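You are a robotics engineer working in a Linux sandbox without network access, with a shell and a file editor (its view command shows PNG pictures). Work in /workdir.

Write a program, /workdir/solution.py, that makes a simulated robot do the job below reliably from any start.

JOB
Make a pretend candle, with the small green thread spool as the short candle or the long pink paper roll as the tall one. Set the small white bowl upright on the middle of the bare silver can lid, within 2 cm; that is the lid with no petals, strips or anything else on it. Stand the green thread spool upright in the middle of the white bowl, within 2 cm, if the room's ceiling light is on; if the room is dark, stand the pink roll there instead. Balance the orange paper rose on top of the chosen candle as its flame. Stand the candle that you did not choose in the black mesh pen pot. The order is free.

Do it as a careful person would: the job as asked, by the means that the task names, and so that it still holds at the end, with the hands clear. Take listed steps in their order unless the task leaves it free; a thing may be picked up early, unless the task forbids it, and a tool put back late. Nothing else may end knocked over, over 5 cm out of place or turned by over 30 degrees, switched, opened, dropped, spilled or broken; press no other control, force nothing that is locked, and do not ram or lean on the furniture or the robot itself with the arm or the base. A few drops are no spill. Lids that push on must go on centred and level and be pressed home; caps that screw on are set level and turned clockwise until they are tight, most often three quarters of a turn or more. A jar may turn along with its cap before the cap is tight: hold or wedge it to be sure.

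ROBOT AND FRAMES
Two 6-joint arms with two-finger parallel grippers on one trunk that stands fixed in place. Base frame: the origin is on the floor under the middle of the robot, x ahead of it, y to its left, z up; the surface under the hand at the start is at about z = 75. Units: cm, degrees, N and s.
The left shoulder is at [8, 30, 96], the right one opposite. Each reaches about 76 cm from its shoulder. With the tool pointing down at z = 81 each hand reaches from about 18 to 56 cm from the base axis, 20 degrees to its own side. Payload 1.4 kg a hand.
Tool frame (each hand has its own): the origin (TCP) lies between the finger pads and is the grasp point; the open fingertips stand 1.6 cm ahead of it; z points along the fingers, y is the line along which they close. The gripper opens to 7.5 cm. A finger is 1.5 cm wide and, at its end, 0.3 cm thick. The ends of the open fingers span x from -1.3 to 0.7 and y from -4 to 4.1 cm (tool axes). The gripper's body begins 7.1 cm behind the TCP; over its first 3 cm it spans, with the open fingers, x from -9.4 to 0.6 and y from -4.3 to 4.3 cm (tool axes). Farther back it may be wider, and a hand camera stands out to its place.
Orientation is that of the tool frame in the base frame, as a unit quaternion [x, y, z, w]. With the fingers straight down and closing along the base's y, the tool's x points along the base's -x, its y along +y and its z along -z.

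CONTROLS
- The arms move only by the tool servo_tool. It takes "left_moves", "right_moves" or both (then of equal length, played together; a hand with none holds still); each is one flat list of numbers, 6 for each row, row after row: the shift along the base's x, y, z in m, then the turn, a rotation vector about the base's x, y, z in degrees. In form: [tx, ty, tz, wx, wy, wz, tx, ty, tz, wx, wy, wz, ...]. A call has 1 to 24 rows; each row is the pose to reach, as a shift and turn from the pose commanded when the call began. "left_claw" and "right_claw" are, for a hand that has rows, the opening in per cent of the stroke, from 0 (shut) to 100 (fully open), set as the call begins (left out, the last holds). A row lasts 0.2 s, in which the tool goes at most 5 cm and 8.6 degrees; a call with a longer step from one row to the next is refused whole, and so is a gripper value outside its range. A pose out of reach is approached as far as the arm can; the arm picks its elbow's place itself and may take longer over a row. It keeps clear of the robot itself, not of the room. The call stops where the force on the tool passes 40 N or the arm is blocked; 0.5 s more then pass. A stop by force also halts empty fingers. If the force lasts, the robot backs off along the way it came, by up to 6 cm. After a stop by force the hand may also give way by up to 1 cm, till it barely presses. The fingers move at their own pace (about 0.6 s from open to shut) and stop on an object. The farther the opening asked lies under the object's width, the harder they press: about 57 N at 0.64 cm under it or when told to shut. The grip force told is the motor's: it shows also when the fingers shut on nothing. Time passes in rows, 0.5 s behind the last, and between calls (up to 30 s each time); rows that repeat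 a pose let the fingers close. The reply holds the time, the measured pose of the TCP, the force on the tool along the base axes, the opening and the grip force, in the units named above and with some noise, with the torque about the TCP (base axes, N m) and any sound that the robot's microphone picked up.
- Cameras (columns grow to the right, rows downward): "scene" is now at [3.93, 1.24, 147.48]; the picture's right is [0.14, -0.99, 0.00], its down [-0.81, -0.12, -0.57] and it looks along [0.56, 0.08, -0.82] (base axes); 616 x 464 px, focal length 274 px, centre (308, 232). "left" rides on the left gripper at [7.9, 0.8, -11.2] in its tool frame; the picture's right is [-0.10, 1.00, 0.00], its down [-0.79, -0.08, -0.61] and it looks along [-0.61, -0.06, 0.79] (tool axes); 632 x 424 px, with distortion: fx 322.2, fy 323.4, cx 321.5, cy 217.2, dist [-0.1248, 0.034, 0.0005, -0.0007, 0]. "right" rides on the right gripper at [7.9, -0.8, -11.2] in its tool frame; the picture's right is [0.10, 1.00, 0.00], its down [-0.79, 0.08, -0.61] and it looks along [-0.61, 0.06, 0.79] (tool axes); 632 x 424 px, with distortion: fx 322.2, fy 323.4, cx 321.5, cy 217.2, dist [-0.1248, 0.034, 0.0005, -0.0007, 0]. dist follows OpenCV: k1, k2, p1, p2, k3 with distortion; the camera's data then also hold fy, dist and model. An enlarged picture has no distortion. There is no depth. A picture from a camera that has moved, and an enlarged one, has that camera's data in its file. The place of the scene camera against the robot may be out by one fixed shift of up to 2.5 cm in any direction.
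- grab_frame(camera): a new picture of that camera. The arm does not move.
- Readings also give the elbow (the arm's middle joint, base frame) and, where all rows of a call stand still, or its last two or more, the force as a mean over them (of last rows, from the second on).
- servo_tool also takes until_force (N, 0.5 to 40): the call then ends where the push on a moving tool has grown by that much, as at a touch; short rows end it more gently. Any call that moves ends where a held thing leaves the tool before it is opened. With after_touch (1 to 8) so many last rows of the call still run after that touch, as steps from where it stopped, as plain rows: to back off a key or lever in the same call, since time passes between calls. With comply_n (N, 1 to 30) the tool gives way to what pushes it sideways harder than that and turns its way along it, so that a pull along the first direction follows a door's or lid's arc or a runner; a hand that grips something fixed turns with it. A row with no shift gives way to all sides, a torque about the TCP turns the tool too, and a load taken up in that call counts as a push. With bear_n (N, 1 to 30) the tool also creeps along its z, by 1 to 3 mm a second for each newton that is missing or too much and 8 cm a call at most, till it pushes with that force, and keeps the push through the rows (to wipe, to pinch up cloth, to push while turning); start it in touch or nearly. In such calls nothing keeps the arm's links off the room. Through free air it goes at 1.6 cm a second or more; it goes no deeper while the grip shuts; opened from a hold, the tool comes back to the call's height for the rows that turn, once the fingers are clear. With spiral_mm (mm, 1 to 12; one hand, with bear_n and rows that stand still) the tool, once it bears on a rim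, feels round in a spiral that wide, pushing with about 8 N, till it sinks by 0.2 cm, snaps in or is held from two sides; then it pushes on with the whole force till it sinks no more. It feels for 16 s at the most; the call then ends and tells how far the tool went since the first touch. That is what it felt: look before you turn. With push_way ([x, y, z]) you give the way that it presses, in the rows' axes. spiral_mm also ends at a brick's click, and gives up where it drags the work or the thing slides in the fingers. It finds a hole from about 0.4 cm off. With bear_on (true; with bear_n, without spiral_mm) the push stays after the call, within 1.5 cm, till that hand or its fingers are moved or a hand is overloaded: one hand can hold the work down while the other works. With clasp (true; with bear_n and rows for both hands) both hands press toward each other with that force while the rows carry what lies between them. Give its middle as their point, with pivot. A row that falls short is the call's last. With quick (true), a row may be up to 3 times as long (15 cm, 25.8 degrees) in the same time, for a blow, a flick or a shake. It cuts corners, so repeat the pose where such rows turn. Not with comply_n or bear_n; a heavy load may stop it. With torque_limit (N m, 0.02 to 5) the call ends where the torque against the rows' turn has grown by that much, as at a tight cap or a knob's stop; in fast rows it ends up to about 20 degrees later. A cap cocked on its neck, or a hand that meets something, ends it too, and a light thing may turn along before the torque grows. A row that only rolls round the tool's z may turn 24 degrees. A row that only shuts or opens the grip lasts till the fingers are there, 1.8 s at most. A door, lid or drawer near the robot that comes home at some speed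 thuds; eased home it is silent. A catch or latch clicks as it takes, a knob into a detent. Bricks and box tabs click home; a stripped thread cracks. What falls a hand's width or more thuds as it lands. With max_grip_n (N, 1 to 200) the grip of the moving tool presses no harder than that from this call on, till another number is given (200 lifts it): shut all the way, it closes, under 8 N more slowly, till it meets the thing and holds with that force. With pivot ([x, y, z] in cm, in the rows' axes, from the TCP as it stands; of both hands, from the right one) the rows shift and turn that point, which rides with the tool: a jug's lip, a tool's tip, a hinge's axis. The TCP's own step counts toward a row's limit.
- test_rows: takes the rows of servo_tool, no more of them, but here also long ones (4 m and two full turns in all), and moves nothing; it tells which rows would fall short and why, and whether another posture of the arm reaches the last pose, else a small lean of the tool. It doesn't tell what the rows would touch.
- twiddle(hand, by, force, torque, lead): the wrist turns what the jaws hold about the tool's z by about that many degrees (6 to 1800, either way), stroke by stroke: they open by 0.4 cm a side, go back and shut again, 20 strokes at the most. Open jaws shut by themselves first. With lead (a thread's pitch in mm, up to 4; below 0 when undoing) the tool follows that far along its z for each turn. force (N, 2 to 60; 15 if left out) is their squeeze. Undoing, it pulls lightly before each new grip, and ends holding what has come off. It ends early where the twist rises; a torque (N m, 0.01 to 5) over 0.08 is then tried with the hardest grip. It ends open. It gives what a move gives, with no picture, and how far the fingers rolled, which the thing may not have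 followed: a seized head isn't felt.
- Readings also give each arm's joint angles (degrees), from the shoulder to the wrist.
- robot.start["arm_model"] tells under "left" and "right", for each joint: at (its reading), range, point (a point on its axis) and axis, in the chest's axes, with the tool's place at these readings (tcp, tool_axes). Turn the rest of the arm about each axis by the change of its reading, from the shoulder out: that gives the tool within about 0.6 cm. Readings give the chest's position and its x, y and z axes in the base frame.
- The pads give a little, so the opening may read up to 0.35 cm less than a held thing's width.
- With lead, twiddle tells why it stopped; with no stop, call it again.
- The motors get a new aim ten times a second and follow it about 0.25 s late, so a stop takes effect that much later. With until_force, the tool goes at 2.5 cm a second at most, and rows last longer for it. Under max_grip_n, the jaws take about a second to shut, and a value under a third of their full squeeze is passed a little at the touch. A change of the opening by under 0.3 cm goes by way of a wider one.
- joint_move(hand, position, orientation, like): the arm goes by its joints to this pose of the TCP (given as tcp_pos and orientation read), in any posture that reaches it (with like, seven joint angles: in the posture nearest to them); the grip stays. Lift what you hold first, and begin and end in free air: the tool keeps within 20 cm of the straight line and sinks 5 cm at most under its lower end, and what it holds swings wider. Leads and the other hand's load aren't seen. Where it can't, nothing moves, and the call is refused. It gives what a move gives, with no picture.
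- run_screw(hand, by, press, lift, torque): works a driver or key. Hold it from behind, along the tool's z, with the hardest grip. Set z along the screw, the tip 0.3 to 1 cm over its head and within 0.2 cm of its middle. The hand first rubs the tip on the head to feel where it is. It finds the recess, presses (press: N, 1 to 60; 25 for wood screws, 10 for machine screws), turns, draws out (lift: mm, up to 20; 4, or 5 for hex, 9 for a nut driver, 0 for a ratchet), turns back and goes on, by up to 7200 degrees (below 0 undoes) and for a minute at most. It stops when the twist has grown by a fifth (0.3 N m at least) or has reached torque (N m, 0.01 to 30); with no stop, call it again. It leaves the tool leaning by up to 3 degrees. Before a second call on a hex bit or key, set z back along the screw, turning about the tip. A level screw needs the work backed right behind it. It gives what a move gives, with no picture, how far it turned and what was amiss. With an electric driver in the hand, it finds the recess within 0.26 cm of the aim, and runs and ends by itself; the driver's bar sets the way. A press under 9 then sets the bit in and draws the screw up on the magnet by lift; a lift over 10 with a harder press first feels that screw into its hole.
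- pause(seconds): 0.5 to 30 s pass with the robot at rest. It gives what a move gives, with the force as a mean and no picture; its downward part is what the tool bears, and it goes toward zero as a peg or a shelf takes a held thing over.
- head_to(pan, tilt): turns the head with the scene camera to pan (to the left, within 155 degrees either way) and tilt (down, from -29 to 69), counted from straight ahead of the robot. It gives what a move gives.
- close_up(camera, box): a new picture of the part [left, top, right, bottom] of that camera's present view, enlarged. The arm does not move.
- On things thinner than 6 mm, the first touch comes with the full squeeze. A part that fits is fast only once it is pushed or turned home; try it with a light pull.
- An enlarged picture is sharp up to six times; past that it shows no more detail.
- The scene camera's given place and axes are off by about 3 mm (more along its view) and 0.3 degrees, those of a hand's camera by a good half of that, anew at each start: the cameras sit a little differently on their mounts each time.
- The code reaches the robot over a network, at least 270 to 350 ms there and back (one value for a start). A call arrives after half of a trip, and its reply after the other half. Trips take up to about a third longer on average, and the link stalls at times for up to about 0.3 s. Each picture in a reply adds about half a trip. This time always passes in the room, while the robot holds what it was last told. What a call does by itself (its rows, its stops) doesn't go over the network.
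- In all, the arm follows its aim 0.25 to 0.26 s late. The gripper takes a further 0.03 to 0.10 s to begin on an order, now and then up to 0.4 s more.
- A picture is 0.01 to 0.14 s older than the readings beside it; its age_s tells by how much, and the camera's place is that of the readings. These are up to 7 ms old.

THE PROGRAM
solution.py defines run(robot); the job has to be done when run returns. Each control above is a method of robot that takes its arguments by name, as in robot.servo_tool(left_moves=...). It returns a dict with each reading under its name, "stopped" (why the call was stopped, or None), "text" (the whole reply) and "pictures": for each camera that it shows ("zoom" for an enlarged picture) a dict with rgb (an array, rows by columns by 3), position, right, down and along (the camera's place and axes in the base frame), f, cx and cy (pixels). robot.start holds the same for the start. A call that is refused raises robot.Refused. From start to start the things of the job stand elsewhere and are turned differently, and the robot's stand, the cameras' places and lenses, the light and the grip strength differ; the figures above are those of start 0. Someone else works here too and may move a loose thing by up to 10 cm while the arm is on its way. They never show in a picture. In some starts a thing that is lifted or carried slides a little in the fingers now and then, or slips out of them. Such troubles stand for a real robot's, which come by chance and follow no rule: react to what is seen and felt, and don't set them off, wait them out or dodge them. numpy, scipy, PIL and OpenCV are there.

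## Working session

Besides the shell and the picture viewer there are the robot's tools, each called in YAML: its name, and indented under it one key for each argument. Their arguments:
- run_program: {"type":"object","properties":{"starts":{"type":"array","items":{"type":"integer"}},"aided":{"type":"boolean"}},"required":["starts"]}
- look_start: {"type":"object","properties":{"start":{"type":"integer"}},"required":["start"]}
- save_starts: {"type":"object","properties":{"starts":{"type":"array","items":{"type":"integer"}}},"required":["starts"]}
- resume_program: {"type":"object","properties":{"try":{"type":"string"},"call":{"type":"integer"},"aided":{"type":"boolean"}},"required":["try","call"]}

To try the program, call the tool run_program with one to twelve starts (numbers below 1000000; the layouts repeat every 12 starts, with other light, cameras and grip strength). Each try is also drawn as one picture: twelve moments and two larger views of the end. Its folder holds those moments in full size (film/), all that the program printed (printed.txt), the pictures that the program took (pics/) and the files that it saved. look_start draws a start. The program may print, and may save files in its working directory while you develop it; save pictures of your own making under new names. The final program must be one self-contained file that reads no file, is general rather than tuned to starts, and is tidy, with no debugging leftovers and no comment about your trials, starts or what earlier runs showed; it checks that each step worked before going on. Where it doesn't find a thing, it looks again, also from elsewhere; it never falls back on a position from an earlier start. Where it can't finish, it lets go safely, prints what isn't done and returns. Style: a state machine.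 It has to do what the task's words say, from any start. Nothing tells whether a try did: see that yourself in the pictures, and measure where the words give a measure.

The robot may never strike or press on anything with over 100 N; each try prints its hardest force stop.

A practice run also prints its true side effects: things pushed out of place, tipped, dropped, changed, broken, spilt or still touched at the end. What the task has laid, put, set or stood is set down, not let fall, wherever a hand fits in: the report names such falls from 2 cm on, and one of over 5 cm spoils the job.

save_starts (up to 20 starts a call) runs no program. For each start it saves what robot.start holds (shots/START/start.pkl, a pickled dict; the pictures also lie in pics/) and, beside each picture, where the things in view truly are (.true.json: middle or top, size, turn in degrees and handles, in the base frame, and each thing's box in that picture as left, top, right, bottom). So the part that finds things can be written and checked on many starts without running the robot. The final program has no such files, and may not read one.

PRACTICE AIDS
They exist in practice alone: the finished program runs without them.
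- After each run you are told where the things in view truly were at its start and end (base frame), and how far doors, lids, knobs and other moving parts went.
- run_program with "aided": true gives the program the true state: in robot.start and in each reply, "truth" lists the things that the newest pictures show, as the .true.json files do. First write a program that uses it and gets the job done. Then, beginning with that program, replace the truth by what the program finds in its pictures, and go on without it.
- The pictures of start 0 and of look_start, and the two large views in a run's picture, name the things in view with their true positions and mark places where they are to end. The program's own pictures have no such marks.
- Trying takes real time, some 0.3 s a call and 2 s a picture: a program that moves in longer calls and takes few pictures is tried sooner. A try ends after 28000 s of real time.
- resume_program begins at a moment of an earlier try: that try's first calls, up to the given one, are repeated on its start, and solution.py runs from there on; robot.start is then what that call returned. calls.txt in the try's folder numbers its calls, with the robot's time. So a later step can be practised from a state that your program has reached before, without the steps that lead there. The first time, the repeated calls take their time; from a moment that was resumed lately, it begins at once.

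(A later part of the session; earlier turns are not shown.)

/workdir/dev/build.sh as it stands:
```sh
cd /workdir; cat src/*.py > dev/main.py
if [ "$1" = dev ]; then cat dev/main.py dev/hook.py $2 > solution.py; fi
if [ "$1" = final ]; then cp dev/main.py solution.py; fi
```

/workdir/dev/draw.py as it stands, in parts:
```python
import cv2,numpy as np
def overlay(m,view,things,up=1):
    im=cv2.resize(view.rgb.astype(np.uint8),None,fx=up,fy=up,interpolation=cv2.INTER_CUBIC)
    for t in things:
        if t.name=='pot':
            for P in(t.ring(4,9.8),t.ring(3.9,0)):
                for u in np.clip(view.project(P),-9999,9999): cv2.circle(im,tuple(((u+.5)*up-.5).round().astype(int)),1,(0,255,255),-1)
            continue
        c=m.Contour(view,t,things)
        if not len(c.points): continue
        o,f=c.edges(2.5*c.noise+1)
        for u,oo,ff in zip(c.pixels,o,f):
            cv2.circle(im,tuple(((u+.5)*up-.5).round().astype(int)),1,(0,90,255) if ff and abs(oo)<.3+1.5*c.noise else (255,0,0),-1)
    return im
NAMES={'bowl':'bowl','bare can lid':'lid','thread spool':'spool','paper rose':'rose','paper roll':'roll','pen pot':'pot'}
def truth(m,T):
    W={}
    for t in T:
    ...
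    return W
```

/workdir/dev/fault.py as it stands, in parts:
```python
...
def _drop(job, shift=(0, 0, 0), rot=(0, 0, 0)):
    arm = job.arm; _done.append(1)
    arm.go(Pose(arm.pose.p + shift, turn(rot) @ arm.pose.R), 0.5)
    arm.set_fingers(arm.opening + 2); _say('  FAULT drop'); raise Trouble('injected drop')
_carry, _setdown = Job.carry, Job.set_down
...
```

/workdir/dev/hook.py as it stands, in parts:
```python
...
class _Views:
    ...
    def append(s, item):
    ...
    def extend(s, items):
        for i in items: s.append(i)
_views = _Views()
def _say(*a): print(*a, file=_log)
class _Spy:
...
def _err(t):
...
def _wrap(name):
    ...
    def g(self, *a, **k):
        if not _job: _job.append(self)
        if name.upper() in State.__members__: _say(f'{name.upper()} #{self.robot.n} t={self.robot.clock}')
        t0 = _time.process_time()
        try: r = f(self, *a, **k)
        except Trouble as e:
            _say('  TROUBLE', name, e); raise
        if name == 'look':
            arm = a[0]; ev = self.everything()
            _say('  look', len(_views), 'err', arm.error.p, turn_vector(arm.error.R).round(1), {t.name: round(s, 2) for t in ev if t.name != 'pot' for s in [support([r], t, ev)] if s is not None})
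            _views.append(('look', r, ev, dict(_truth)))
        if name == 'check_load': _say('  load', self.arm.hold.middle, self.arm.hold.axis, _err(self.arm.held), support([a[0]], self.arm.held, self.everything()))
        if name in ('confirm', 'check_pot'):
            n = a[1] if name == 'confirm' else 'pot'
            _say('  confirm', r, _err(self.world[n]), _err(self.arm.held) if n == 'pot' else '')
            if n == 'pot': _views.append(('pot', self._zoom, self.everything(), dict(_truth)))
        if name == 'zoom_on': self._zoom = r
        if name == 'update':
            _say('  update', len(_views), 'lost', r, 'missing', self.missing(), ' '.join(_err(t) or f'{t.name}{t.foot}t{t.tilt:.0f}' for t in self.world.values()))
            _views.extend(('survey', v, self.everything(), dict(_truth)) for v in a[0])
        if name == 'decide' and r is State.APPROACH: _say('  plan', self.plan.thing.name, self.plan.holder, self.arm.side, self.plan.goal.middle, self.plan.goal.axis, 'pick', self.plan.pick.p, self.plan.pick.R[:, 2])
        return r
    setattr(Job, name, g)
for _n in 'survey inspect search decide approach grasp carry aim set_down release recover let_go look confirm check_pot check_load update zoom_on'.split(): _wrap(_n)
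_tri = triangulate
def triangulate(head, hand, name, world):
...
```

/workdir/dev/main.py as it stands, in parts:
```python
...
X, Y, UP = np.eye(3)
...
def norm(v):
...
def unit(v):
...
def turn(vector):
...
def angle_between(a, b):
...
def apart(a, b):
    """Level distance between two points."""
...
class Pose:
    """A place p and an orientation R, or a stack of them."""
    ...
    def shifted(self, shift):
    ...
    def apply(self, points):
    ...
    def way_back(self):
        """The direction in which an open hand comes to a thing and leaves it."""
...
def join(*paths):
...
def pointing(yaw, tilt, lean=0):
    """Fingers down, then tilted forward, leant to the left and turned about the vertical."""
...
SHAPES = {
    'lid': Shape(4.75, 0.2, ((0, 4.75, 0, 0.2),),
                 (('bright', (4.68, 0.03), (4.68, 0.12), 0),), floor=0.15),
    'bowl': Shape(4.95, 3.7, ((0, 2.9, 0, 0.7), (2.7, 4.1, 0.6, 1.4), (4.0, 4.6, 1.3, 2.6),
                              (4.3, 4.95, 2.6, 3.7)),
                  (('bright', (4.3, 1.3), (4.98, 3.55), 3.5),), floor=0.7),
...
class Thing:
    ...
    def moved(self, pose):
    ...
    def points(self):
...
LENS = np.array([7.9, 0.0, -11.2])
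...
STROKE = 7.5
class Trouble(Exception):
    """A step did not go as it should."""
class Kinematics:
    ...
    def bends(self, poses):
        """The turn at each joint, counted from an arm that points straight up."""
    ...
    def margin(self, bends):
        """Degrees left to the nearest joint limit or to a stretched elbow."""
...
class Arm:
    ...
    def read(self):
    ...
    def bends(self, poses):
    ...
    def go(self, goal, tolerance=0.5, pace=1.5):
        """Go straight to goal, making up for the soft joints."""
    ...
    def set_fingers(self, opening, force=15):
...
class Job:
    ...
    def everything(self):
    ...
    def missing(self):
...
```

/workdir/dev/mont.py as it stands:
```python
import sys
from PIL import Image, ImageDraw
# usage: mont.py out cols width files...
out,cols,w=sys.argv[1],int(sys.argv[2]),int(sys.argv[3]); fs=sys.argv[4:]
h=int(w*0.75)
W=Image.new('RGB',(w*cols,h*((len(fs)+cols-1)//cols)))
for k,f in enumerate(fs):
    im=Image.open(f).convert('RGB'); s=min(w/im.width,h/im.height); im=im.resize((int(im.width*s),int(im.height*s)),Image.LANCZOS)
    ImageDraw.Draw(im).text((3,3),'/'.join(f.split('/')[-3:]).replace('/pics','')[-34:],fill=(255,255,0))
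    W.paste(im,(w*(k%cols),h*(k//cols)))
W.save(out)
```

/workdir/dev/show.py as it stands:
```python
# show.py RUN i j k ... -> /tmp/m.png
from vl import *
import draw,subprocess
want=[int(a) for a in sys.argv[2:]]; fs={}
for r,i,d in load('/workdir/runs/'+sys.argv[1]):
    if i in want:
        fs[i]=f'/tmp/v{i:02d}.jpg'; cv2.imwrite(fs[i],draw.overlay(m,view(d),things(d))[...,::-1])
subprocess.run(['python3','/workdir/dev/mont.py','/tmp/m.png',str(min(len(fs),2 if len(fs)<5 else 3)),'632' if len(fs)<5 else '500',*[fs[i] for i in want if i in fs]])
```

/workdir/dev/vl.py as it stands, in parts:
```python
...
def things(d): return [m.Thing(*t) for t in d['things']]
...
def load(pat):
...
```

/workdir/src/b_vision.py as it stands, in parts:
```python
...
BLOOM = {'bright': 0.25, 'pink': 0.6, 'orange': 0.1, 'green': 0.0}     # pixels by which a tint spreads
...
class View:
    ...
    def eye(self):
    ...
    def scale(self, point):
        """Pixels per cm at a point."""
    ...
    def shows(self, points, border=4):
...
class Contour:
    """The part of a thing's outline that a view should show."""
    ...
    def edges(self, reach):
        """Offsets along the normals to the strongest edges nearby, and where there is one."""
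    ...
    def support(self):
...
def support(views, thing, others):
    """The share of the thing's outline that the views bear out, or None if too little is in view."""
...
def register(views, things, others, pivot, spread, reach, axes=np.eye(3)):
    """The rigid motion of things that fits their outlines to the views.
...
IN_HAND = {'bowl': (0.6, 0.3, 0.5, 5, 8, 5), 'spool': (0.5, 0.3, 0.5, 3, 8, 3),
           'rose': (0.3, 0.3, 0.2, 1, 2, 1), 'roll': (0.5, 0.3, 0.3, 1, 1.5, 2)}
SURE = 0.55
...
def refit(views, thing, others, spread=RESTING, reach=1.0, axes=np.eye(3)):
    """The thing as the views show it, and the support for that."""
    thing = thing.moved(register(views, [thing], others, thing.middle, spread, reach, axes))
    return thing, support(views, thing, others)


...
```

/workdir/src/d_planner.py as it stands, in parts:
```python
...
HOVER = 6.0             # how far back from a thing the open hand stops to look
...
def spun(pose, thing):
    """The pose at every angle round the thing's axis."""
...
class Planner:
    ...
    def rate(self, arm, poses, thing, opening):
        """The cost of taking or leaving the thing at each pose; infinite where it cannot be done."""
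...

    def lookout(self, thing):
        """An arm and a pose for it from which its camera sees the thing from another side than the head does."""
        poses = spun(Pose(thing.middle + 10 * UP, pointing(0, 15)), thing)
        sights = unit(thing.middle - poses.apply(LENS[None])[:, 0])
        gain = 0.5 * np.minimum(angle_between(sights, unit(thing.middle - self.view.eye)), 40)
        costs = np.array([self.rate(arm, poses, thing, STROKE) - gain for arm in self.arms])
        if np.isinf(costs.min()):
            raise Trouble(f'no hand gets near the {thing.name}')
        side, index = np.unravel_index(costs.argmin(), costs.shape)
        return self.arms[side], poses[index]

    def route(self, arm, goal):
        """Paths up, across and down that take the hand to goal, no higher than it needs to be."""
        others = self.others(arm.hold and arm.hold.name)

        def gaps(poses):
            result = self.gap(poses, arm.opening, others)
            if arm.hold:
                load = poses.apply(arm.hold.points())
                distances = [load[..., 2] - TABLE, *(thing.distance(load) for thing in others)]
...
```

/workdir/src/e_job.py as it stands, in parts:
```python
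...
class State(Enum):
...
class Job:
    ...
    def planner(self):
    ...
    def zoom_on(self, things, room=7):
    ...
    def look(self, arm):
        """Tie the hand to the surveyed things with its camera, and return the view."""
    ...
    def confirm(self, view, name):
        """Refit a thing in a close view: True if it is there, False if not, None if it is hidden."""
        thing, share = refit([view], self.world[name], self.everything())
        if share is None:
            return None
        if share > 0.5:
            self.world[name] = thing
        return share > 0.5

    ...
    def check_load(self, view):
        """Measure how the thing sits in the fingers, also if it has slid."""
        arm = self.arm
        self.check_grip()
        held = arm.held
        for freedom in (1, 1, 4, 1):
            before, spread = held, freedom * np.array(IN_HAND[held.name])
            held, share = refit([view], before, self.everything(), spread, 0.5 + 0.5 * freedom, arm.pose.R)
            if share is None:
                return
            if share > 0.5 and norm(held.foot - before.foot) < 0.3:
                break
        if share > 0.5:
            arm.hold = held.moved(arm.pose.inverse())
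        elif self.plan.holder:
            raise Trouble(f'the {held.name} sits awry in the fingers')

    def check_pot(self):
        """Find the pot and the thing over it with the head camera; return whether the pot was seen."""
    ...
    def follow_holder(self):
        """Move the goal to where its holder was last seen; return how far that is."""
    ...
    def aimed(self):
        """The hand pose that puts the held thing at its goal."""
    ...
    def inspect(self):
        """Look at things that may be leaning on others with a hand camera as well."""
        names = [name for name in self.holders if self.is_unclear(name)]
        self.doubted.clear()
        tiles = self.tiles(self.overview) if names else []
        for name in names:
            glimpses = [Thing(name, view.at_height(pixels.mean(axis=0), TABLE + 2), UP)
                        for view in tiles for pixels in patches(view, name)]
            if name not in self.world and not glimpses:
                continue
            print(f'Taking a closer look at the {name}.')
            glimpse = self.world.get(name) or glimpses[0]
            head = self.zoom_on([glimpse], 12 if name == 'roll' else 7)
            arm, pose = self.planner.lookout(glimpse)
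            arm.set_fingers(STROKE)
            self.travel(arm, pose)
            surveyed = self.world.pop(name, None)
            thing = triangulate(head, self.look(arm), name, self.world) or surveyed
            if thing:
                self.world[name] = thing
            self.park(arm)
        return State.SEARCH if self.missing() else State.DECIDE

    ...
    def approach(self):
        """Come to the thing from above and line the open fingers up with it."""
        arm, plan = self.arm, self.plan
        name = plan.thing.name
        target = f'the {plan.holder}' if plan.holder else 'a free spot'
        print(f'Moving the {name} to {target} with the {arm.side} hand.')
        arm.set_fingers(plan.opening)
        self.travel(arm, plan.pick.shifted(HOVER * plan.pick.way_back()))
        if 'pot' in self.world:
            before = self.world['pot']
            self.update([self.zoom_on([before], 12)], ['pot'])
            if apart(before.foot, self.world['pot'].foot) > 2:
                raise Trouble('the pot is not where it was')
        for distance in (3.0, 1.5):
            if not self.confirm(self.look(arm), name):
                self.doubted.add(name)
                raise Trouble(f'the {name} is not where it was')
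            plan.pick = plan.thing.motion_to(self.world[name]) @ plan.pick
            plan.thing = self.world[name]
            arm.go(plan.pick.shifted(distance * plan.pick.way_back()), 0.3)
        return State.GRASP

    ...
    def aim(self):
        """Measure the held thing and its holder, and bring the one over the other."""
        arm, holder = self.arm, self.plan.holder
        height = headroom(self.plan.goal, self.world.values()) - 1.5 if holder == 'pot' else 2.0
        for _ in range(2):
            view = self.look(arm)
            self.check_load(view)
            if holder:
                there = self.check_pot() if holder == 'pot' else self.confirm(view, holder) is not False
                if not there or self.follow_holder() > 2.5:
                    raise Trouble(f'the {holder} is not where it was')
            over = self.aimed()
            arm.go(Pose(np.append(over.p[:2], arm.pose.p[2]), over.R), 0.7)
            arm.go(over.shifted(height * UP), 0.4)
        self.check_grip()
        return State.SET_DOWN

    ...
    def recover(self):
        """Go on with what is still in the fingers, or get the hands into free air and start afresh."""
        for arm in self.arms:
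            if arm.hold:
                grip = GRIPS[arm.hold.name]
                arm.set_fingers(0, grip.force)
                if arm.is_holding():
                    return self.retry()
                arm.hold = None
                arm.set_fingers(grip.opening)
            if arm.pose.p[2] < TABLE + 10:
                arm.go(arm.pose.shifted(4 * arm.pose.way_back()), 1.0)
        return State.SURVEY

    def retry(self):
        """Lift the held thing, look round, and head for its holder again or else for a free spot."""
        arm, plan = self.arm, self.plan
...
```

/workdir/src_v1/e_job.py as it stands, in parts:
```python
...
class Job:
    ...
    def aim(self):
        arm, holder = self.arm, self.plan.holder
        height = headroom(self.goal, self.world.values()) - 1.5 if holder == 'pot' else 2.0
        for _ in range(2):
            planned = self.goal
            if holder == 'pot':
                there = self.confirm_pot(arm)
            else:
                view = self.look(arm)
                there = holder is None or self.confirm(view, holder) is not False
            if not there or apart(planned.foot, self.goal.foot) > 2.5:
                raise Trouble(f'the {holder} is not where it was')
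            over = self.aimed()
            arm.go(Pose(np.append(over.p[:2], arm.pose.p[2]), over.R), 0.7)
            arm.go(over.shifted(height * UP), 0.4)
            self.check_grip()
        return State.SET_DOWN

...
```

```bash
cd /workdir; python3 - <<'E'
def sub(p, pairs):
    s=open(p).read()
    for a,b in pairs:
        assert s.count(a)==1,(p,a,s.count(a))
        s=s.replace(a,b)
    open(p,'w').write(s)
s=open('dev/hook.py').read()
a=s[s.index("        if name == 'update':"):s.index("        if name == 'decide' and")]
sub('dev/hook.py',[(a,"""        if name == 'update':
            if r: _say('  lost', r)
            for v in a[0]:
                if not hasattr(v, 'kept') and v.eye[2] > 135: v.kept = 1; _pending.append(v)
        if name in ('survey', 'search', 'retry', 'approach'):
            if name != 'approach': _say('  world', len(_views), 'missing', self.missing(), ' '.join(_err(t) or f'{t.name}{t.foot}t{t.tilt:.0f}' for t in self.world.values()))
            _views.extend(('survey', v, self.everything(), dict(_truth)) for v in _pending); _pending.clear()
"""),("_views = _Views()\n","_views = _Views(); _pending = []\n"),("recover let_go","recover retry let_go")])
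E
cd dev; python3 show.py 014_start10000 18 19 26 27; cd ..; for s in 10000 14004 13003; do grep -B16 'touch' runs/014_start$s/dev.txt | tail -17 | cut -c1-120; done
```

```text
  confirm True pot[-2.1  1.   0. ]t0/0 roll[-3.19  1.58  1.45]t0/89
SET_DOWN #198 t=327.2
    #199 r 1 [ 0.05  0.19 -1.5 ] [0. 0. 0.] -> [ 42.5  -24.87  97.6 ] F [-4.  1.  2.] w 2.06  
    #200 r 1 [ 0.04  0.12 -1.5 ] [0. 0. 0.] -> [ 42.64 -24.73  96.18] F [-1. -2.  4.] w 2.06  
    #201 r 1 [-0.04  0.03 -1.5 ] [0. 0. 0.] -> [ 42.57 -24.7   94.73] F [ 0. -2.  3.] w 2.06  
    #202 r 1 [ 0.    0.02 -1.5 ] [0. 0. 0.] -> [ 42.5  -24.7   93.13] F [-0. -2.  3.] w 2.06  
    #203 r 1 [ 0.04  0.02 -1.5 ] [0. 0. 0.] -> [ 42.66 -24.66  91.6 ] F [ 0. -2.  2.] w 2.06  
    #204 r 1 [-0.05 -0.01 -0.91] [0. 0. 0.] -> [ 42.59 -24.64  90.7 ] F [-0. -1.  2.] w 2.06  
    #205 r 1 [-0.01 -0.02 -0.46] [0. 0. 0.] -> [ 42.57 -24.66  90.26] F [ 0. -2.  4.] w 2.06  
    #206 r 1 [ 0.   -0.01 -0.25] [0. 0. 0.] -> [ 42.61 -24.66  89.97] F [-1. -1.  2.] w 2.06  
    #207 r 1 [-0.02 -0.01 -0.25] [0. 0. 0.] -> [ 42.57 -24.66  89.74] F [-0. -2.  3.] w 2.06  
    #208 r 1 [ 0.   -0.01 -0.25] [0. 0. 0.] -> [ 42.5  -24.68  89.41] F [ 0. -1.  2.] w 2.06  
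    #209 r 1 [ 0.04  0.   -0.25] [0. 0. 0.] -> [ 42.55 -24.69  89.21] F [-1.  0. -1.] w 2.06  
    #210 r 1 [ 0.01  0.01 -0.25] [0. 0. 0.] -> [ 42.6  -24.7   89.05] F [ 0. -1.  3.] w 2.06  
    #211 r 1 [-0.02  0.02 -0.25] [0. 0. 0.] -> [ 42.69 -24.66  88.98] F [-0. -2.  4.] w 2.06  
    #212 r 1 [-0.07 -0.01 -0.25] [0. 0. 0.] -> [ 42.79 -24.69  88.98] F [ 0. -1.  4.] w 2.06  
  touch True [ 0.22 -0.02  1.4 ]
  load [1.86 0.1  1.43] [-1.   -0.   -0.02] roll[-0.92 -0.25  1.72]t4/93 1.0
  update 110 lost [] missing [] pot[-2.05  0.75  0.  ]t0/0 lid[-1.63  0.47  0.  ]t0/0 bowl[-1.61  0.38  0.  ]t0/0 spool[
  confirm True pot[-2.05  0.75  0.  ]t0/0 roll[-1.98  0.64  1.46]t1/93
SET_DOWN #180 t=297.6
    #181 l 1 [-0.05  0.13 -1.5 ] [0. 0. 0.] -> [ 50.66 -25.78  97.8 ] F [ 1. -1.  2.] w 2.1  
    #182 l 1 [ 0.    0.02 -1.5 ] [0. 0. 0.] -> [ 50.68 -25.74  96.52] F [ 3. -3.  1.] w 2.1  
    #183 l 1 [-0.01 -0.01 -1.5 ] [0. 0. 0.] -> [ 50.74 -25.81  94.66] F [-4.  3.  1.] w 2.1  
    #184 l 1 [-0.05  0.04 -1.5 ] [0. 0. 0.] -> [ 50.79 -25.82  93.2 ] F [-4.  4.  2.] w 2.1  
    #185 l 1 [-0.08  0.04 -1.5 ] [0. 0. 0.] -> [ 50.76 -25.79  91.7 ] F [-2.  1.  2.] w 2.1  
    #186 l 1 [-0.06  0.02 -0.78] [0. 0. 0.] -> [ 50.72 -25.77  91.17] F [ 2. -3.  0.] w 2.1  
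    #187 l 1 [-0.03  0.01 -0.52] [0. 0. 0.] -> [ 50.69 -25.73  90.67] F [ 1. -1.  2.] w 2.1  
    #188 l 1 [-0.02 -0.01 -0.27] [0. 0. 0.] -> [ 50.67 -25.71  90.13] F [-1.  1.  2.] w 2.1  
    #189 l 1 [-0.   -0.02 -0.25] [0. 0. 0.] -> [ 50.63 -25.71  90.02] F [-1.  1.  1.] w 2.1  
    #190 l 1 [ 0.02 -0.02 -0.25] [0. 0. 0.] -> [ 50.6  -25.69  89.41] F [-4.  4.  2.] w 2.1  
    #191 l 1 [ 0.04 -0.04 -0.25] [0. 0. 0.] -> [ 50.61 -25.71  89.4 ] F [-5.  5.  1.] w 2.1  
    #192 l 1 [ 0.03 -0.02 -0.25] [0. 0. 0.] -> [ 50.65 -25.68  89.36] F [-10.   9.   4.] w 2.1  
  touch True [-0.01  0.07  1.43]
    #176 r 1 [ 0.02  0.02 -1.5 ] [0. 0. 0.] -> [ 42.03 -40.73  98.31] F [-0. -0.  2.] w 2.06  
    #177 r 1 [-0.02  0.02 -1.5 ] [0. 0. 0.] -> [ 41.96 -40.66  96.79] F [-1. -1.  3.] w 2.06  
    #178 r 1 [ 0.02 -0.02 -1.5 ] [0. 0. 0.] -> [ 42.01 -40.7   95.33] F [-1. -1.  2.] w 2.06  
    #179 r 1 [-0.01  0.   -1.5 ] [0. 0. 0.] -> [ 42.07 -40.74  93.79] F [-0. -1.  3.] w 2.06  
    #180 r 1 [-0.04  0.02 -1.5 ] [0. 0. 0.] -> [ 42.04 -40.75  92.25] F [-1. -1.  3.] w 2.06  
    #181 r 1 [-0.02  0.03 -0.77] [0. 0. 0.] -> [ 41.98 -40.68  91.52] F [-2. -0.  3.] w 2.06  
    #182 r 1 [ 0.01 -0.01 -0.41] [0. 0. 0.] -> [ 41.97 -40.74  91.12] F [-1. -1.  2.] w 2.06  
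    #183 r 1 [ 0.02  0.02 -0.25] [0. 0. 0.] -> [ 42.09 -40.69  90.89] F [ 0. -1.  3.] w 2.06  
    #184 r 1 [-0.05 -0.01 -0.25] [0. 0. 0.] -> [ 42.   -40.7   90.55] F [-0. -1.  1.] w 2.06  
    #185 r 1 [ 0.    0.   -0.25] [0. 0. 0.] -> [ 42.01 -40.75  90.38] F [-1. -0.  2.] w 2.06  
    #186 r 1 [-0.01  0.03 -0.25] [0. 0. 0.] -> [ 41.98 -40.7   90.08] F [ 0. -1.  2.] w 2.06  
    #187 r 1 [ 0.01  0.   -0.25] [0. 0. 0.] -> [ 42.05 -40.69  89.83] F [-0. -0.  3.] w 2.06  
    #188 r 1 [-0.03 -0.01 -0.25] [0. 0. 0.] -> [ 42.01 -40.67  89.63] F [-1. -1.  3.] w 2.06  
    #189 r 1 [-0.01 -0.02 -0.25] [0. 0. 0.] -> [ 41.97 -40.67  89.4 ] F [-0. -0.  1.] w 2.06  
    #190 r 1 [ 0.02 -0.02 -0.25] [0. 0. 0.] -> [ 42.06 -40.73  89.36] F [ 1. -0.  3.] w 2.06  
    #191 r 1 [-0.04  0.02 -0.25] [0. 0. 0.] -> [ 42.15 -40.8   89.33] F [-0.  0.  5.] w 2.06  
  touch True [ 0.15 -0.1   0.82]
```

View /tmp/m.png

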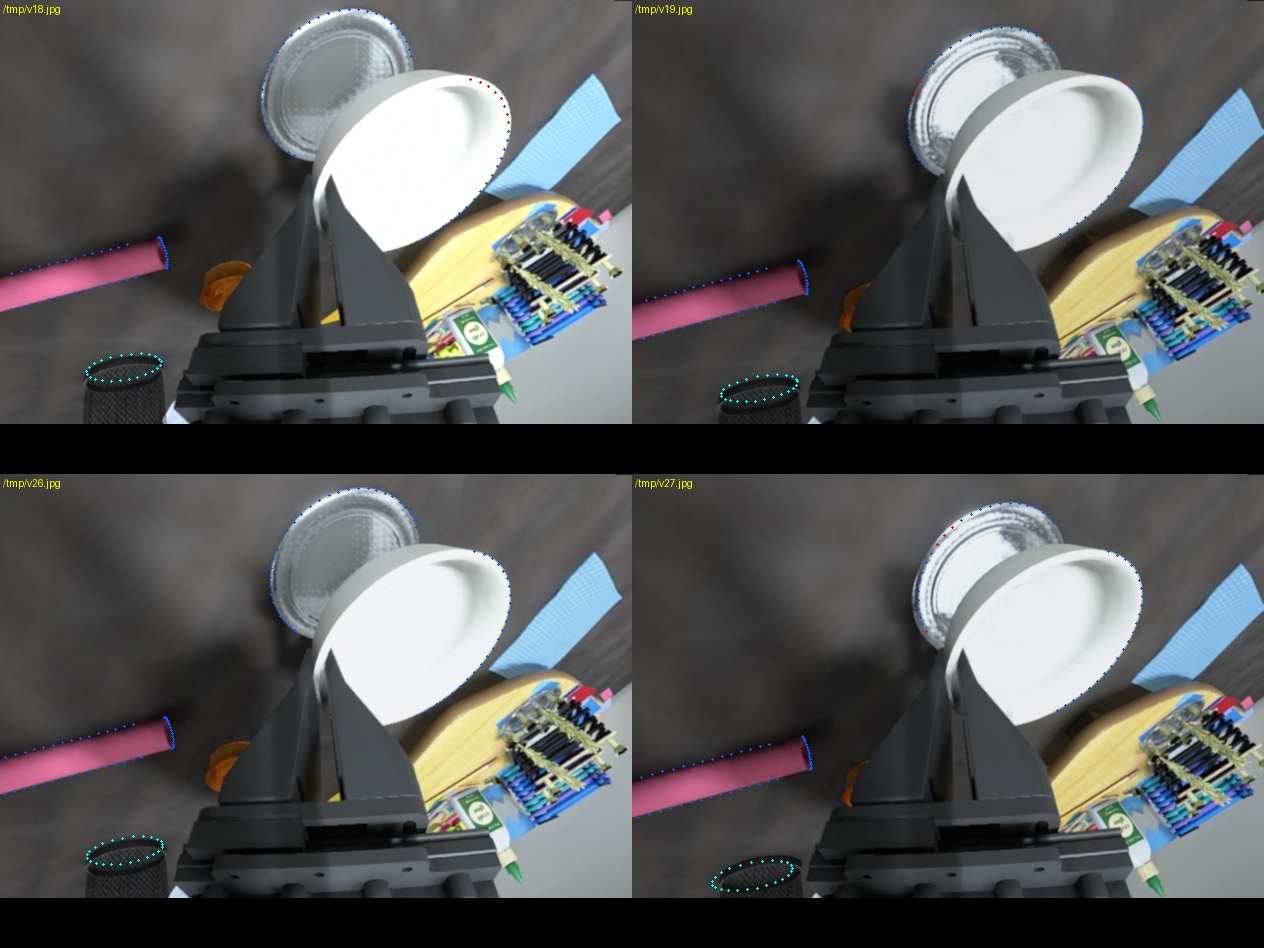

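```bash
cd /workdir; for s in 10000 14004 11001 15005; do echo $s; grep -E 'load.*roll|confirm True (pot|roll)' runs/014_start$s/dev.txt | cut -c1-150; done; grep -A30 'GRASP #95' runs/014_start10000/dev.txt | cut -c1-150 | grep -v update; grep -B3 -A14 'touch True \[.* 0.5 *\]' runs/014_start10000/dev.txt | cut -c1-150 | grep -v update
```

```text
10000
  confirm True roll[-1.73  0.92  0.  ]t90/0 
  confirm True roll[-1.73  0.92  0.  ]t90/0 
  load [2.36 0.07 2.07] [ 0.98 -0.01  0.19] roll[-1.92  1.53 -0.51]t90/0 1.0
  load [0.75 0.16 3.24] [-0.98 -0.01 -0.21] roll[-0.89  1.89  1.62]t2/90 1.0
  confirm True pot[-2.1   0.75  0.  ]t0/0 roll[-2.99  1.52  1.25]t1/90
  load [0.52 0.2  3.21] [-0.98  0.   -0.18] roll[-0.99  2.04  1.81]t1/89 0.9696969696969697
  confirm True pot[-2.1  1.   0. ]t0/0 roll[-3.19  1.58  1.45]t0/89
14004
  confirm True roll[-1.64  0.48  0.  ]t90/0 
  confirm True roll[-1.64  0.49  0.  ]t90/0 
  load [3.07 0.1  0.42] [-1.  0.  0.] roll[-1.34 -0.02  0.22]t90/0 0.7878787878787878
  load [2.12 0.12 1.38] [-1.   -0.   -0.04] roll[-0.9  -0.25  1.46]t3/92 1.0
  confirm True pot[-2.05  0.5   0.  ]t0/0 roll[-1.99  0.63  1.21]t2/92
  load [1.86 0.1  1.43] [-1.   -0.   -0.02] roll[-0.92 -0.25  1.72]t4/93 1.0
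  confirm True pot[-2.05  0.75  0.  ]t0/0 roll[-1.98  0.64  1.46]t1/93
11001
  confirm True roll[1.04 1.76 0.  ]t90/0 
  confirm True roll[1.05 1.75 0.  ]t90/0 
  load [5.59 0.18 2.04] [-0.99  0.   -0.17] roll[ 0.87  1.46 -0.17]t90/1 1.0
  load [5.24 0.23 2.59] [-0.99  0.01 -0.17] roll[2.   1.68 1.09]t1/89 1.0
  confirm True pot[0.9 2.1 0. ]t0/0 roll[0.66 2.08 0.82]t3/89
  load [4.76 0.26 2.85] [-0.99  0.01 -0.16] roll[2.25 1.74 1.53]t4/91 1.0
  confirm True pot[0.9 2.1 0. ]t0/0 roll[0.54 2.19 1.21]t1/91
15005
  confirm True roll[-0.92 -1.04  0.  ]t90/0 
  confirm True roll[-0.94 -1.04  0.  ]t90/0 
  load [ 5.51 -0.17  1.96] [-0.98 -0.   -0.18] roll[-0.9  -0.87 -0.17]t91/1 1.0
  load [ 4.84 -0.09  2.81] [-0.98  0.01 -0.18] roll[ 0.14 -0.93 -0.14]t1/91 1.0
  confirm True pot[-1.15 -1.1   0.  ]t0/0 roll[-0.81 -1.17 -0.29]t2/91
  load [ 4.74 -0.12  2.79] [-0.98  0.   -0.18] roll[ 0.2  -0.83 -0.04]t1/90 1.0
  confirm True pot[-1.15 -1.1   0.  ]t0/0 roll[-0.86 -1.06 -0.2 ]t0/90
GRASP #95 t=160.7
    #96 l 2 [-0.01  0.37 -1.47] [ 0. -0.  0.] -> [28.75  9.73 78.43] F [ 0. -2.  2.] w 5.21  
    #97 l 1 [-0.17  0.32 -0.56] [ 1.  1. -0.] -> [28.52 10.12 77.74] F [-3.  5.  2.] w 5.21  
    #98 l 1 [0. 0. 0.] [0. 0. 0.] -> [28.52 10.13 77.76] F [-2.  2.  2.] w 2.29  
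    #99 l 4 [0.  0.  3.5] [-0. -0.  0.] -> [28.37 10.33 80.39] F [ 4. -4. -3.] w 2.25  
    #100 l 1 [ 0.15 -0.2   0.87] [-1. -1. -0.] -> [28.62 10.09 81.34] F [ 2. -4. -1.] w 2.25  
  look 66 err [-1.2   0.99 -0.52] [ 1.8  0.  -4.4] {'lid': 0.92, 'rose': 1.0, 'spool': 0.53}
  load [-0.56  0.06  0.82] [ 0.83 -0.02  0.55] spool[-1.71  0.92 -0.07]t94/90 0.8421052631578947
CARRY #101 t=169.3
    #102 l 2 [0. 0. 3.] [-0.  0.  0.] -> [28.63 10.14 84.2 ] F [ 1. -2. -3.] w 2.24  
    #103 l 24 [18.28  3.85  7.06] [-54. -65.  58.] -> [46.96 13.87 91.3 ] F [ 6. -3. -0.] w 2.24  
    #104 l 2 [-0.05  0.12 -0.04] [2. 1. 4.] -> [46.98 14.15 91.77] F [-3.  3. -1.] w 2.24  
    #105 l 4 [-0.07 -0.16 -6.51] [ 1.  1. -0.] -> [47.1  13.91 85.76] F [-1.  1.  2.] w 2.24  
AIM #105 t=180.4
  look 67 err [-1.39  1.41 -0.65] [ 3.6  1.4 -3.5] {'rose': 1.0, 'bowl': 1.0, 'spool': 0.71}
  load [-0.7  -0.18  1.03] [-0.83  0.07 -0.56] spool[-1.78  0.95 -0.05]t7/11 0.7027027027027027
  confirm True bowl[-1.64  0.87 -0.  ]t0/0 
    #107 l 1 [-0.22 -0.07  0.  ] [ 1. -1. -1.] -> [46.74 13.95 85.34] F [ 2. -0.  0.] w 2.24  
    #108 l 4 [ 0.14 -0.11 -4.41] [ 0. -0. -0.] -> [47.02 13.78 81.39] F [-0.  1.  2.] w 2.24  
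    #109 l 1 [-0.14  0.06 -0.46] [0. 0. 0.] -> [46.87 13.84 80.75] F [ 1. -0.  2.] w 2.24  
  look 68 err [-1.31  1.37 -0.62] [ 4.   1.6 -3.4] {'lid': 1.0, 'rose': 1.0, 'bowl': 0.87, 'spool': 0.88}
  load [-0.06  0.11 -0.21] [-0.74  0.04 -0.67] spool[-3.05  1.32  0.23]t3/10 0.7333333333333333
  confirm True bowl[-1.39  0.83 -0.  ]t0/0 
    #111 l 2 [ 1.25 -0.4   0.  ] [-2.  2. -0.] -> [47.86 13.42 80.74] F [-4.  1.  2.] w 2.24  
    #112 l 1 [ 0.26  0.02 -0.32] [-0.  1.  0.] -> [48.15 13.46 80.37] F [-3.  1.  2.] w 2.24  
SET_DOWN #112 t=188.9
    #113 l 1 [-0.02 -0.01 -0.72] [0. 0. 0.] -> [48.   13.54 79.51] F [-3.  1.  2.] w 2.24  
    #114 l 1 [ 0.07 -0.06 -0.29] [0. 0. 0.] -> [48.01 13.55 79.16] F [-4.  1.  1.] w 2.24  
    #115 l 1 [ 0.07 -0.07 -0.25] [0. 0. 0.] -> [48.11 13.42 79.02] F [-4.  2.  2.] w 2.24  
    #116 l 1 [ 0.01  0.01 -0.25] [0. 0. 0.] -> [48.24 13.44 78.98] F [-2.  1.  3.] w 2.24  
    #117 l 1 [-0.07  0.   -0.25] [0. 0. 0.] -> [48.35 13.24 78.93] F [-3.  1.  3.] w 2.24  
    #117 l 1 [-0.07  0.   -0.25] [0. 0. 0.] -> [48.35 13.24 78.93] F [-3.  1.  3.] w 2.24  
    #118 l 1 [-0.14  0.12 -0.25] [0. 0. 0.] -> [48.53 13.25 78.95] F [-0.  1.  2.] w 2.24  
    #119 l 1 [-0.25  0.11 -0.25] [0. 0. 0.] -> [48.52 13.25 78.92] F [1. 1. 3.] w 2.24  
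  touch True [ 0.4  -0.19  0.5 ]
RELEASE #119 t=196.3
    #120 l 1 [0. 0. 0.] [0. 0. 0.] -> [48.43 13.26 78.76] F [1. 0. 3.] w 4.64  
    #121 l 9 [-2.45  0.17  5.47] [-0.  0.  0.] -> [45.67 13.61 83.14] F [ 3. -1. -2.] w 4.64  
    #122 l 2 [ 0.31 -0.18  1.09] [-0. -1.  0.] -> [45.65 13.52 83.9 ] F [ 1.  0. -4.] w 4.64  
  look 69 err [-1.37  1.56 -0.74] [ 3.5  1.2 -3.5] {'lid': 1.0, 'rose': 1.0, 'bowl': 0.79, 'spool': 0.24}
  confirm True spool[-2.06  0.98 -0.  ]t0/0 
SURVEY #123 t=201.5
    #124 l 4 [0. 0. 6.] [-0. -0.  0.] -> [45.61 13.58 89.79] F [ 0.  1. -3.] w 4.64  
    #125 l 23 [-18.61  30.42  11.21] [-7. 32. 30.] -> [ 27.24  43.77 101.23] F [ 1. -0. -2.] w 4.64  
    #126 l 1 [-0.24  0.23 -0.23] [-3.  1. -2.] -> [ 26.89  43.95 101.31] F [-2. -2. -3.] w 4.64  
```

```bash
cd /workdir/dev; python3 show.py 014_start10000 66 67 68 69
```

```text
(no output)
```

View /tmp/m.png

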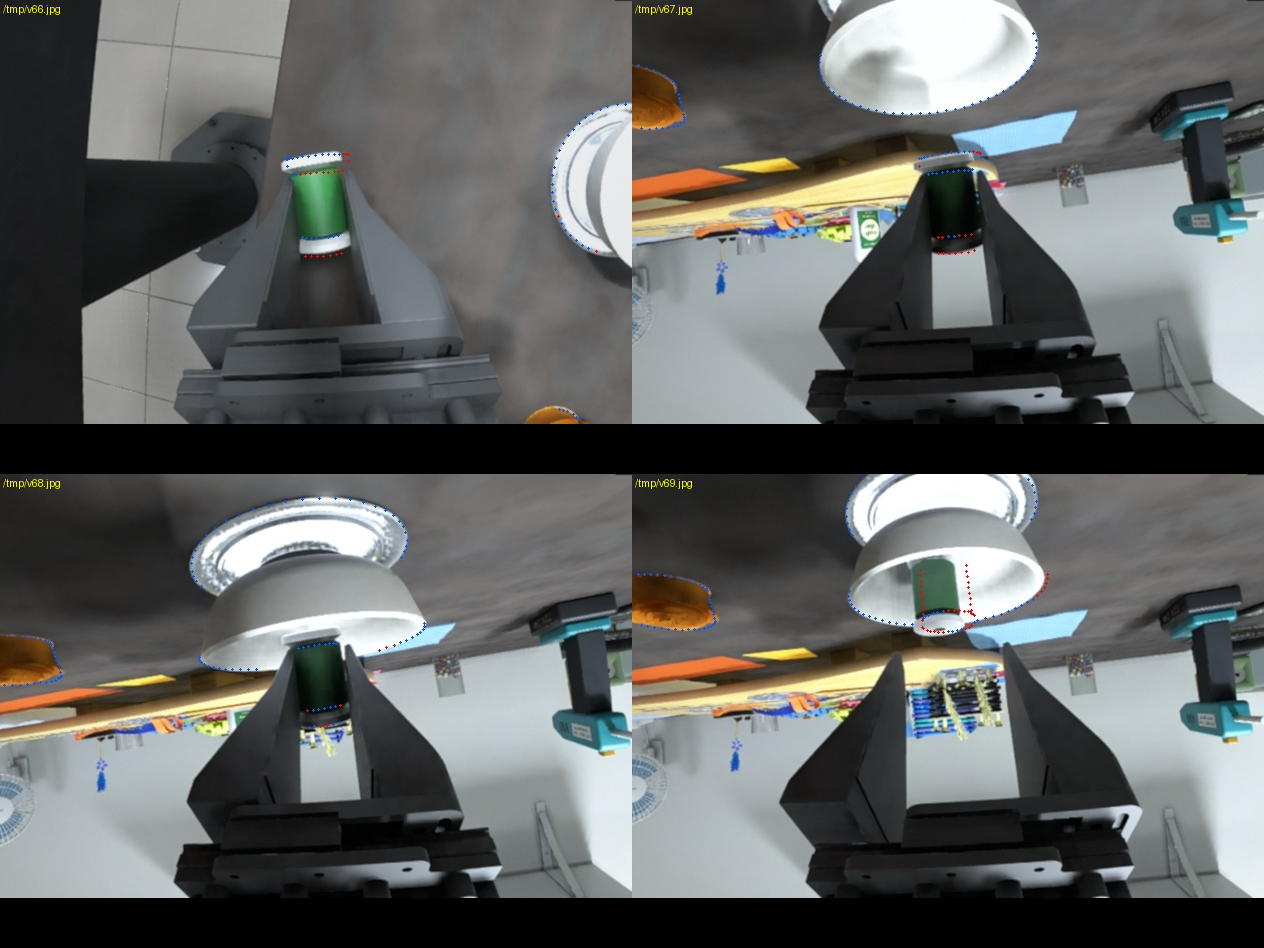

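```bash
cd /workdir; python3 - <<'E'
def sub(p, pairs):
    s=open(p).read()
    for a,b in pairs:
        assert s.count(a)==1,(p,a,s.count(a))
        s=s.replace(a,b)
    open(p,'w').write(s)
sub('src/b_vision.py',[('''    """The thing as the views show it, and the support for that."""
    thing = thing.moved(register(views, [thing], others, thing.middle, spread, reach, axes))
    return thing, support(views, thing, others)
''','''    """The thing as the views show it, and the support for that. A fit that loses support is dropped."""
    fitted = thing.moved(register(views, [thing], others, thing.middle, spread, reach, axes))
    before, after = support(views, thing, others), support(views, fitted, others)
    return (thing, before) if (before or 0) > (after or 0) + 0.1 else (fitted, after)
'''),("'roll': (0.5, 0.3, 0.3, 1, 1.5, 2)}","'roll': (0.5, 0.3, 0.05, 1, 1.5, 2)}")])
s=open('src/e_job.py').read()
sub('src/e_job.py',[
(s[s.index("            before, spread = held, freedom"):s.index("        if share > 0.5:\n            arm.hold = held")],
'''            spread = freedom * np.array(IN_HAND[held.name])
            held, share = refit([view], held, self.everything(), spread, 0.5 + 0.5 * freedom, arm.pose.R)
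            if share is None:
                return
            if share > 0.7:
                break
'''),
(s[s.index("            view = self.look(arm)\n            self.check_load(view)"):s.index("            over = self.aimed()")],
'''            if holder == 'pot':
                there = self.check_pot()
            else:
                view = self.look(arm)
                self.check_load(view)
                there = holder is None or self.confirm(view, holder) is not False
            if not there or self.follow_holder() > 2.5:
                raise Trouble(f'the {holder} is not where it was')
'''),
('''            if not self.confirm(self.look(arm), name):
                self.doubted.add(name)
''','''            if not self.confirm(self.look(arm), name) or apart(plan.thing.middle, self.world[name].middle) > 0.8:
'''),
('''                arm.go(arm.pose.shifted(4 * arm.pose.way_back()), 1.0)
        return State.SURVEY
''','''                arm.go(arm.pose.shifted(4 * arm.pose.way_back()), 1.0)
        if self.plan:
            self.doubted.add(self.plan.thing.name)
        return State.SURVEY
'''),
(s[s.index("            if name not in self.world and not glimpses:"):s.index("            arm.set_fingers(STROKE)")],
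'''            glimpse = self.world.get(name) or next(iter(glimpses), None)
            arm, pose = self.planner.lookout(glimpse) if glimpse else (None, None)
            if arm is None:
                continue
            print(f'Taking a closer look at the {name}.')
            head = self.zoom_on([glimpse], 12 if name == 'roll' else 7)
'''),
])
s=open('src/d_planner.py').read()
sub('src/d_planner.py',[(s[s.index("    def lookout("):s.index("    def route(")],
'''    def lookout(self, thing):
        """An arm and a pose from which its camera sees the thing from another side than the head does."""
        above = Thing(thing.name, thing.middle + 4 * UP, UP)
        poses = join(*(spun(Pose(above.foot, pointing(0, tilt)), above) for tilt in (0, 20, 40)))
        hovers = poses.shifted(HOVER * poses.way_back())
        sights = unit(thing.middle - hovers.apply(LENS[None])[:, 0])
        gain = 0.5 * np.minimum(angle_between(sights, unit(thing.middle - self.view.eye)), 40)
        costs = np.array([self.rate(arm, poses, above, STROKE) - gain for arm in self.arms])
        side, index = np.unravel_index(costs.argmin(), costs.shape)
        return (self.arms[side], hovers[index]) if np.isfinite(costs.min()) else (None, None)

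''')])
E
sh dev/build.sh; cat > dev/t15.py <<'E'
from vl import *
import itertools,dataclasses
data=[];seen=set()
for r,i,d in itertools.chain(load('/workdir/runs/013_start1[357]'),load('/workdir/runs/014_start1[013]00*')):
    T={t.name:t for t in things(d)}
    if 'spool' not in T: continue
    key=(r,tuple(d['cam'][0]),tuple(d['centre']),int(d['rgb'].sum()))
    if key in seen: continue
    seen.add(key); v=view(d); sp=T['spool']
    if 'rose' in T and m.apart(T['rose'].foot,sp.foot)<3 or not v.shows(sp.points()).all(): continue
    if v.scale(sp.middle)<13 and d['tag']=='look': continue
    if (m.support([v],sp,list(T.values())) or 0)>.5: data.append((d,sp.lying))
print(len(data))
base=m.SHAPES['spool']
sets=[(1.22,.8,1.27,3.5,0),(1.2,.45,1.2,3.85,0),(1.2,.45,1.2,3.85,-.5),(1.15,.45,1.15,3.85,0),(1.2,.6,1.2,3.7,0),(1.2,.6,1.2,3.7,-.5),(1.15,.6,1.15,3.7,0)]
res={s:{} for s in sets}
for d,ly in data:
    v=view(d); T=things(d); k=d['tag']+('L' if ly else '')
    for s in sets:
        m.SHAPES['spool']=dataclasses.replace(base,outlines=(('green',s[:2],s[2:4],0),*base.outlines[1:])); m.BLOOM['green']=s[4]
        sp=[t for t in T if t.name=='spool'][0]
        f,sh=m.refit([v],sp,T,(.3,.3,.01,.01,.01,5),.3); c=m.Contour(v,f,T); o,fo=c.edges(2.5*c.noise+1); g=(c.part==0)
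        res[s].setdefault(k,[]).append((np.mean((fo&(abs(o)<.3+1.5*c.noise))[g]),np.sqrt(np.mean(o[g&fo]**2))/c.scale,np.mean(o[g&fo])/c.scale,m.norm(f.foot-sp.foot)))
for s in sets: print(s,{k:(len(a),np.nanmean(a,0).round(3).tolist()) for k,a in res[s].items()})
E
python3 dev/t15.py 2>&1 | grep -v Warn
```

```text
  return _methods._mean(a, axis=axis, dtype=dtype,
  ret = ret.dtype.type(ret / rcount)
75
(1.22, 0.8, 1.27, 3.5, 0) {'survey': (29, [0.712, 0.047, -0.013, 0.035]), 'look': (42, [0.933, 0.035, 0.003, 0.046]), 'surveyL': (1, [1.0, 0.079, 0.057, 0.009]), 'lookL': (3, [0.928, 0.074, 0.058, 0.084])}
(1.2, 0.45, 1.2, 3.85, 0) {'survey': (29, [0.782, 0.073, -0.046, 0.071]), 'look': (42, [0.658, 0.095, -0.05, 0.1]), 'surveyL': (1, [0.947, 0.14, 0.08, 0.017]), 'lookL': (3, [0.883, 0.045, 0.043, 0.014])}
(1.2, 0.45, 1.2, 3.85, -0.5) {'survey': (29, [0.783, 0.06, -0.003, 0.054]), 'look': (42, [0.713, 0.088, -0.03, 0.095]), 'surveyL': (1, [0.737, 0.183, 0.131, 0.045]), 'lookL': (3, [0.924, 0.072, 0.071, 0.016])}
(1.15, 0.45, 1.15, 3.85, 0) {'survey': (29, [0.806, 0.063, -0.007, 0.055]), 'look': (42, [0.723, 0.092, -0.009, 0.09]), 'surveyL': (1, [0.737, 0.182, 0.131, 0.043]), 'lookL': (3, [0.902, 0.091, 0.089, 0.016])}
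(1.2, 0.6, 1.2, 3.7, 0) {'survey': (29, [0.776, 0.053, -0.024, 0.052]), 'look': (42, [0.927, 0.053, -0.015, 0.094]), 'surveyL': (1, [0.97, 0.123, 0.005, 0.035]), 'lookL': (3, [0.754, 0.105, -0.074, 0.101])}
(1.2, 0.6, 1.2, 3.7, -0.5) {'survey': (29, [0.783, 0.051, 0.018, 0.035]), 'look': (42, [0.908, 0.054, 0.004, 0.083]), 'surveyL': (1, [0.97, 0.137, 0.051, 0.025]), 'lookL': (3, [0.855, 0.093, -0.053, 0.107])}
(1.15, 0.6, 1.15, 3.7, 0) {'survey': (29, [0.818, 0.053, 0.015, 0.04]), 'look': (42, [0.872, 0.065, 0.02, 0.078]), 'surveyL': (1, [0.9, 0.144, 0.051, 0.036]), 'lookL': (3, [0.81, 0.109, -0.046, 0.116])}
```

```bash
cd /workdir; python3 - <<'E'
p='dev/fault.py'; s=open(p).read()
s=s.replace("    arm.go(Pose(arm.pose.p + shift, turn(rot) @ arm.pose.R), 0.5)\n","""    sign = max((1, -1), key=lambda k: arm.kinematics.margin(arm.bends(Pose(arm.pose.p + shift, turn(k * np.array(rot)) @ arm.pose.R)[None]))[0]) if _kind != 'spool@table' else 1
    with suppress(Trouble): arm.go(Pose(arm.pose.p + shift, turn(sign * np.array(rot)) @ arm.pose.R), 0.5)
""")
open(p,'w').write(s)
E
sh dev/build.sh dev dev/fault.py; rm -rf runs/00[4-8]_* runs/01[01]_*/v*.jpg
```

```text
(no output)
```

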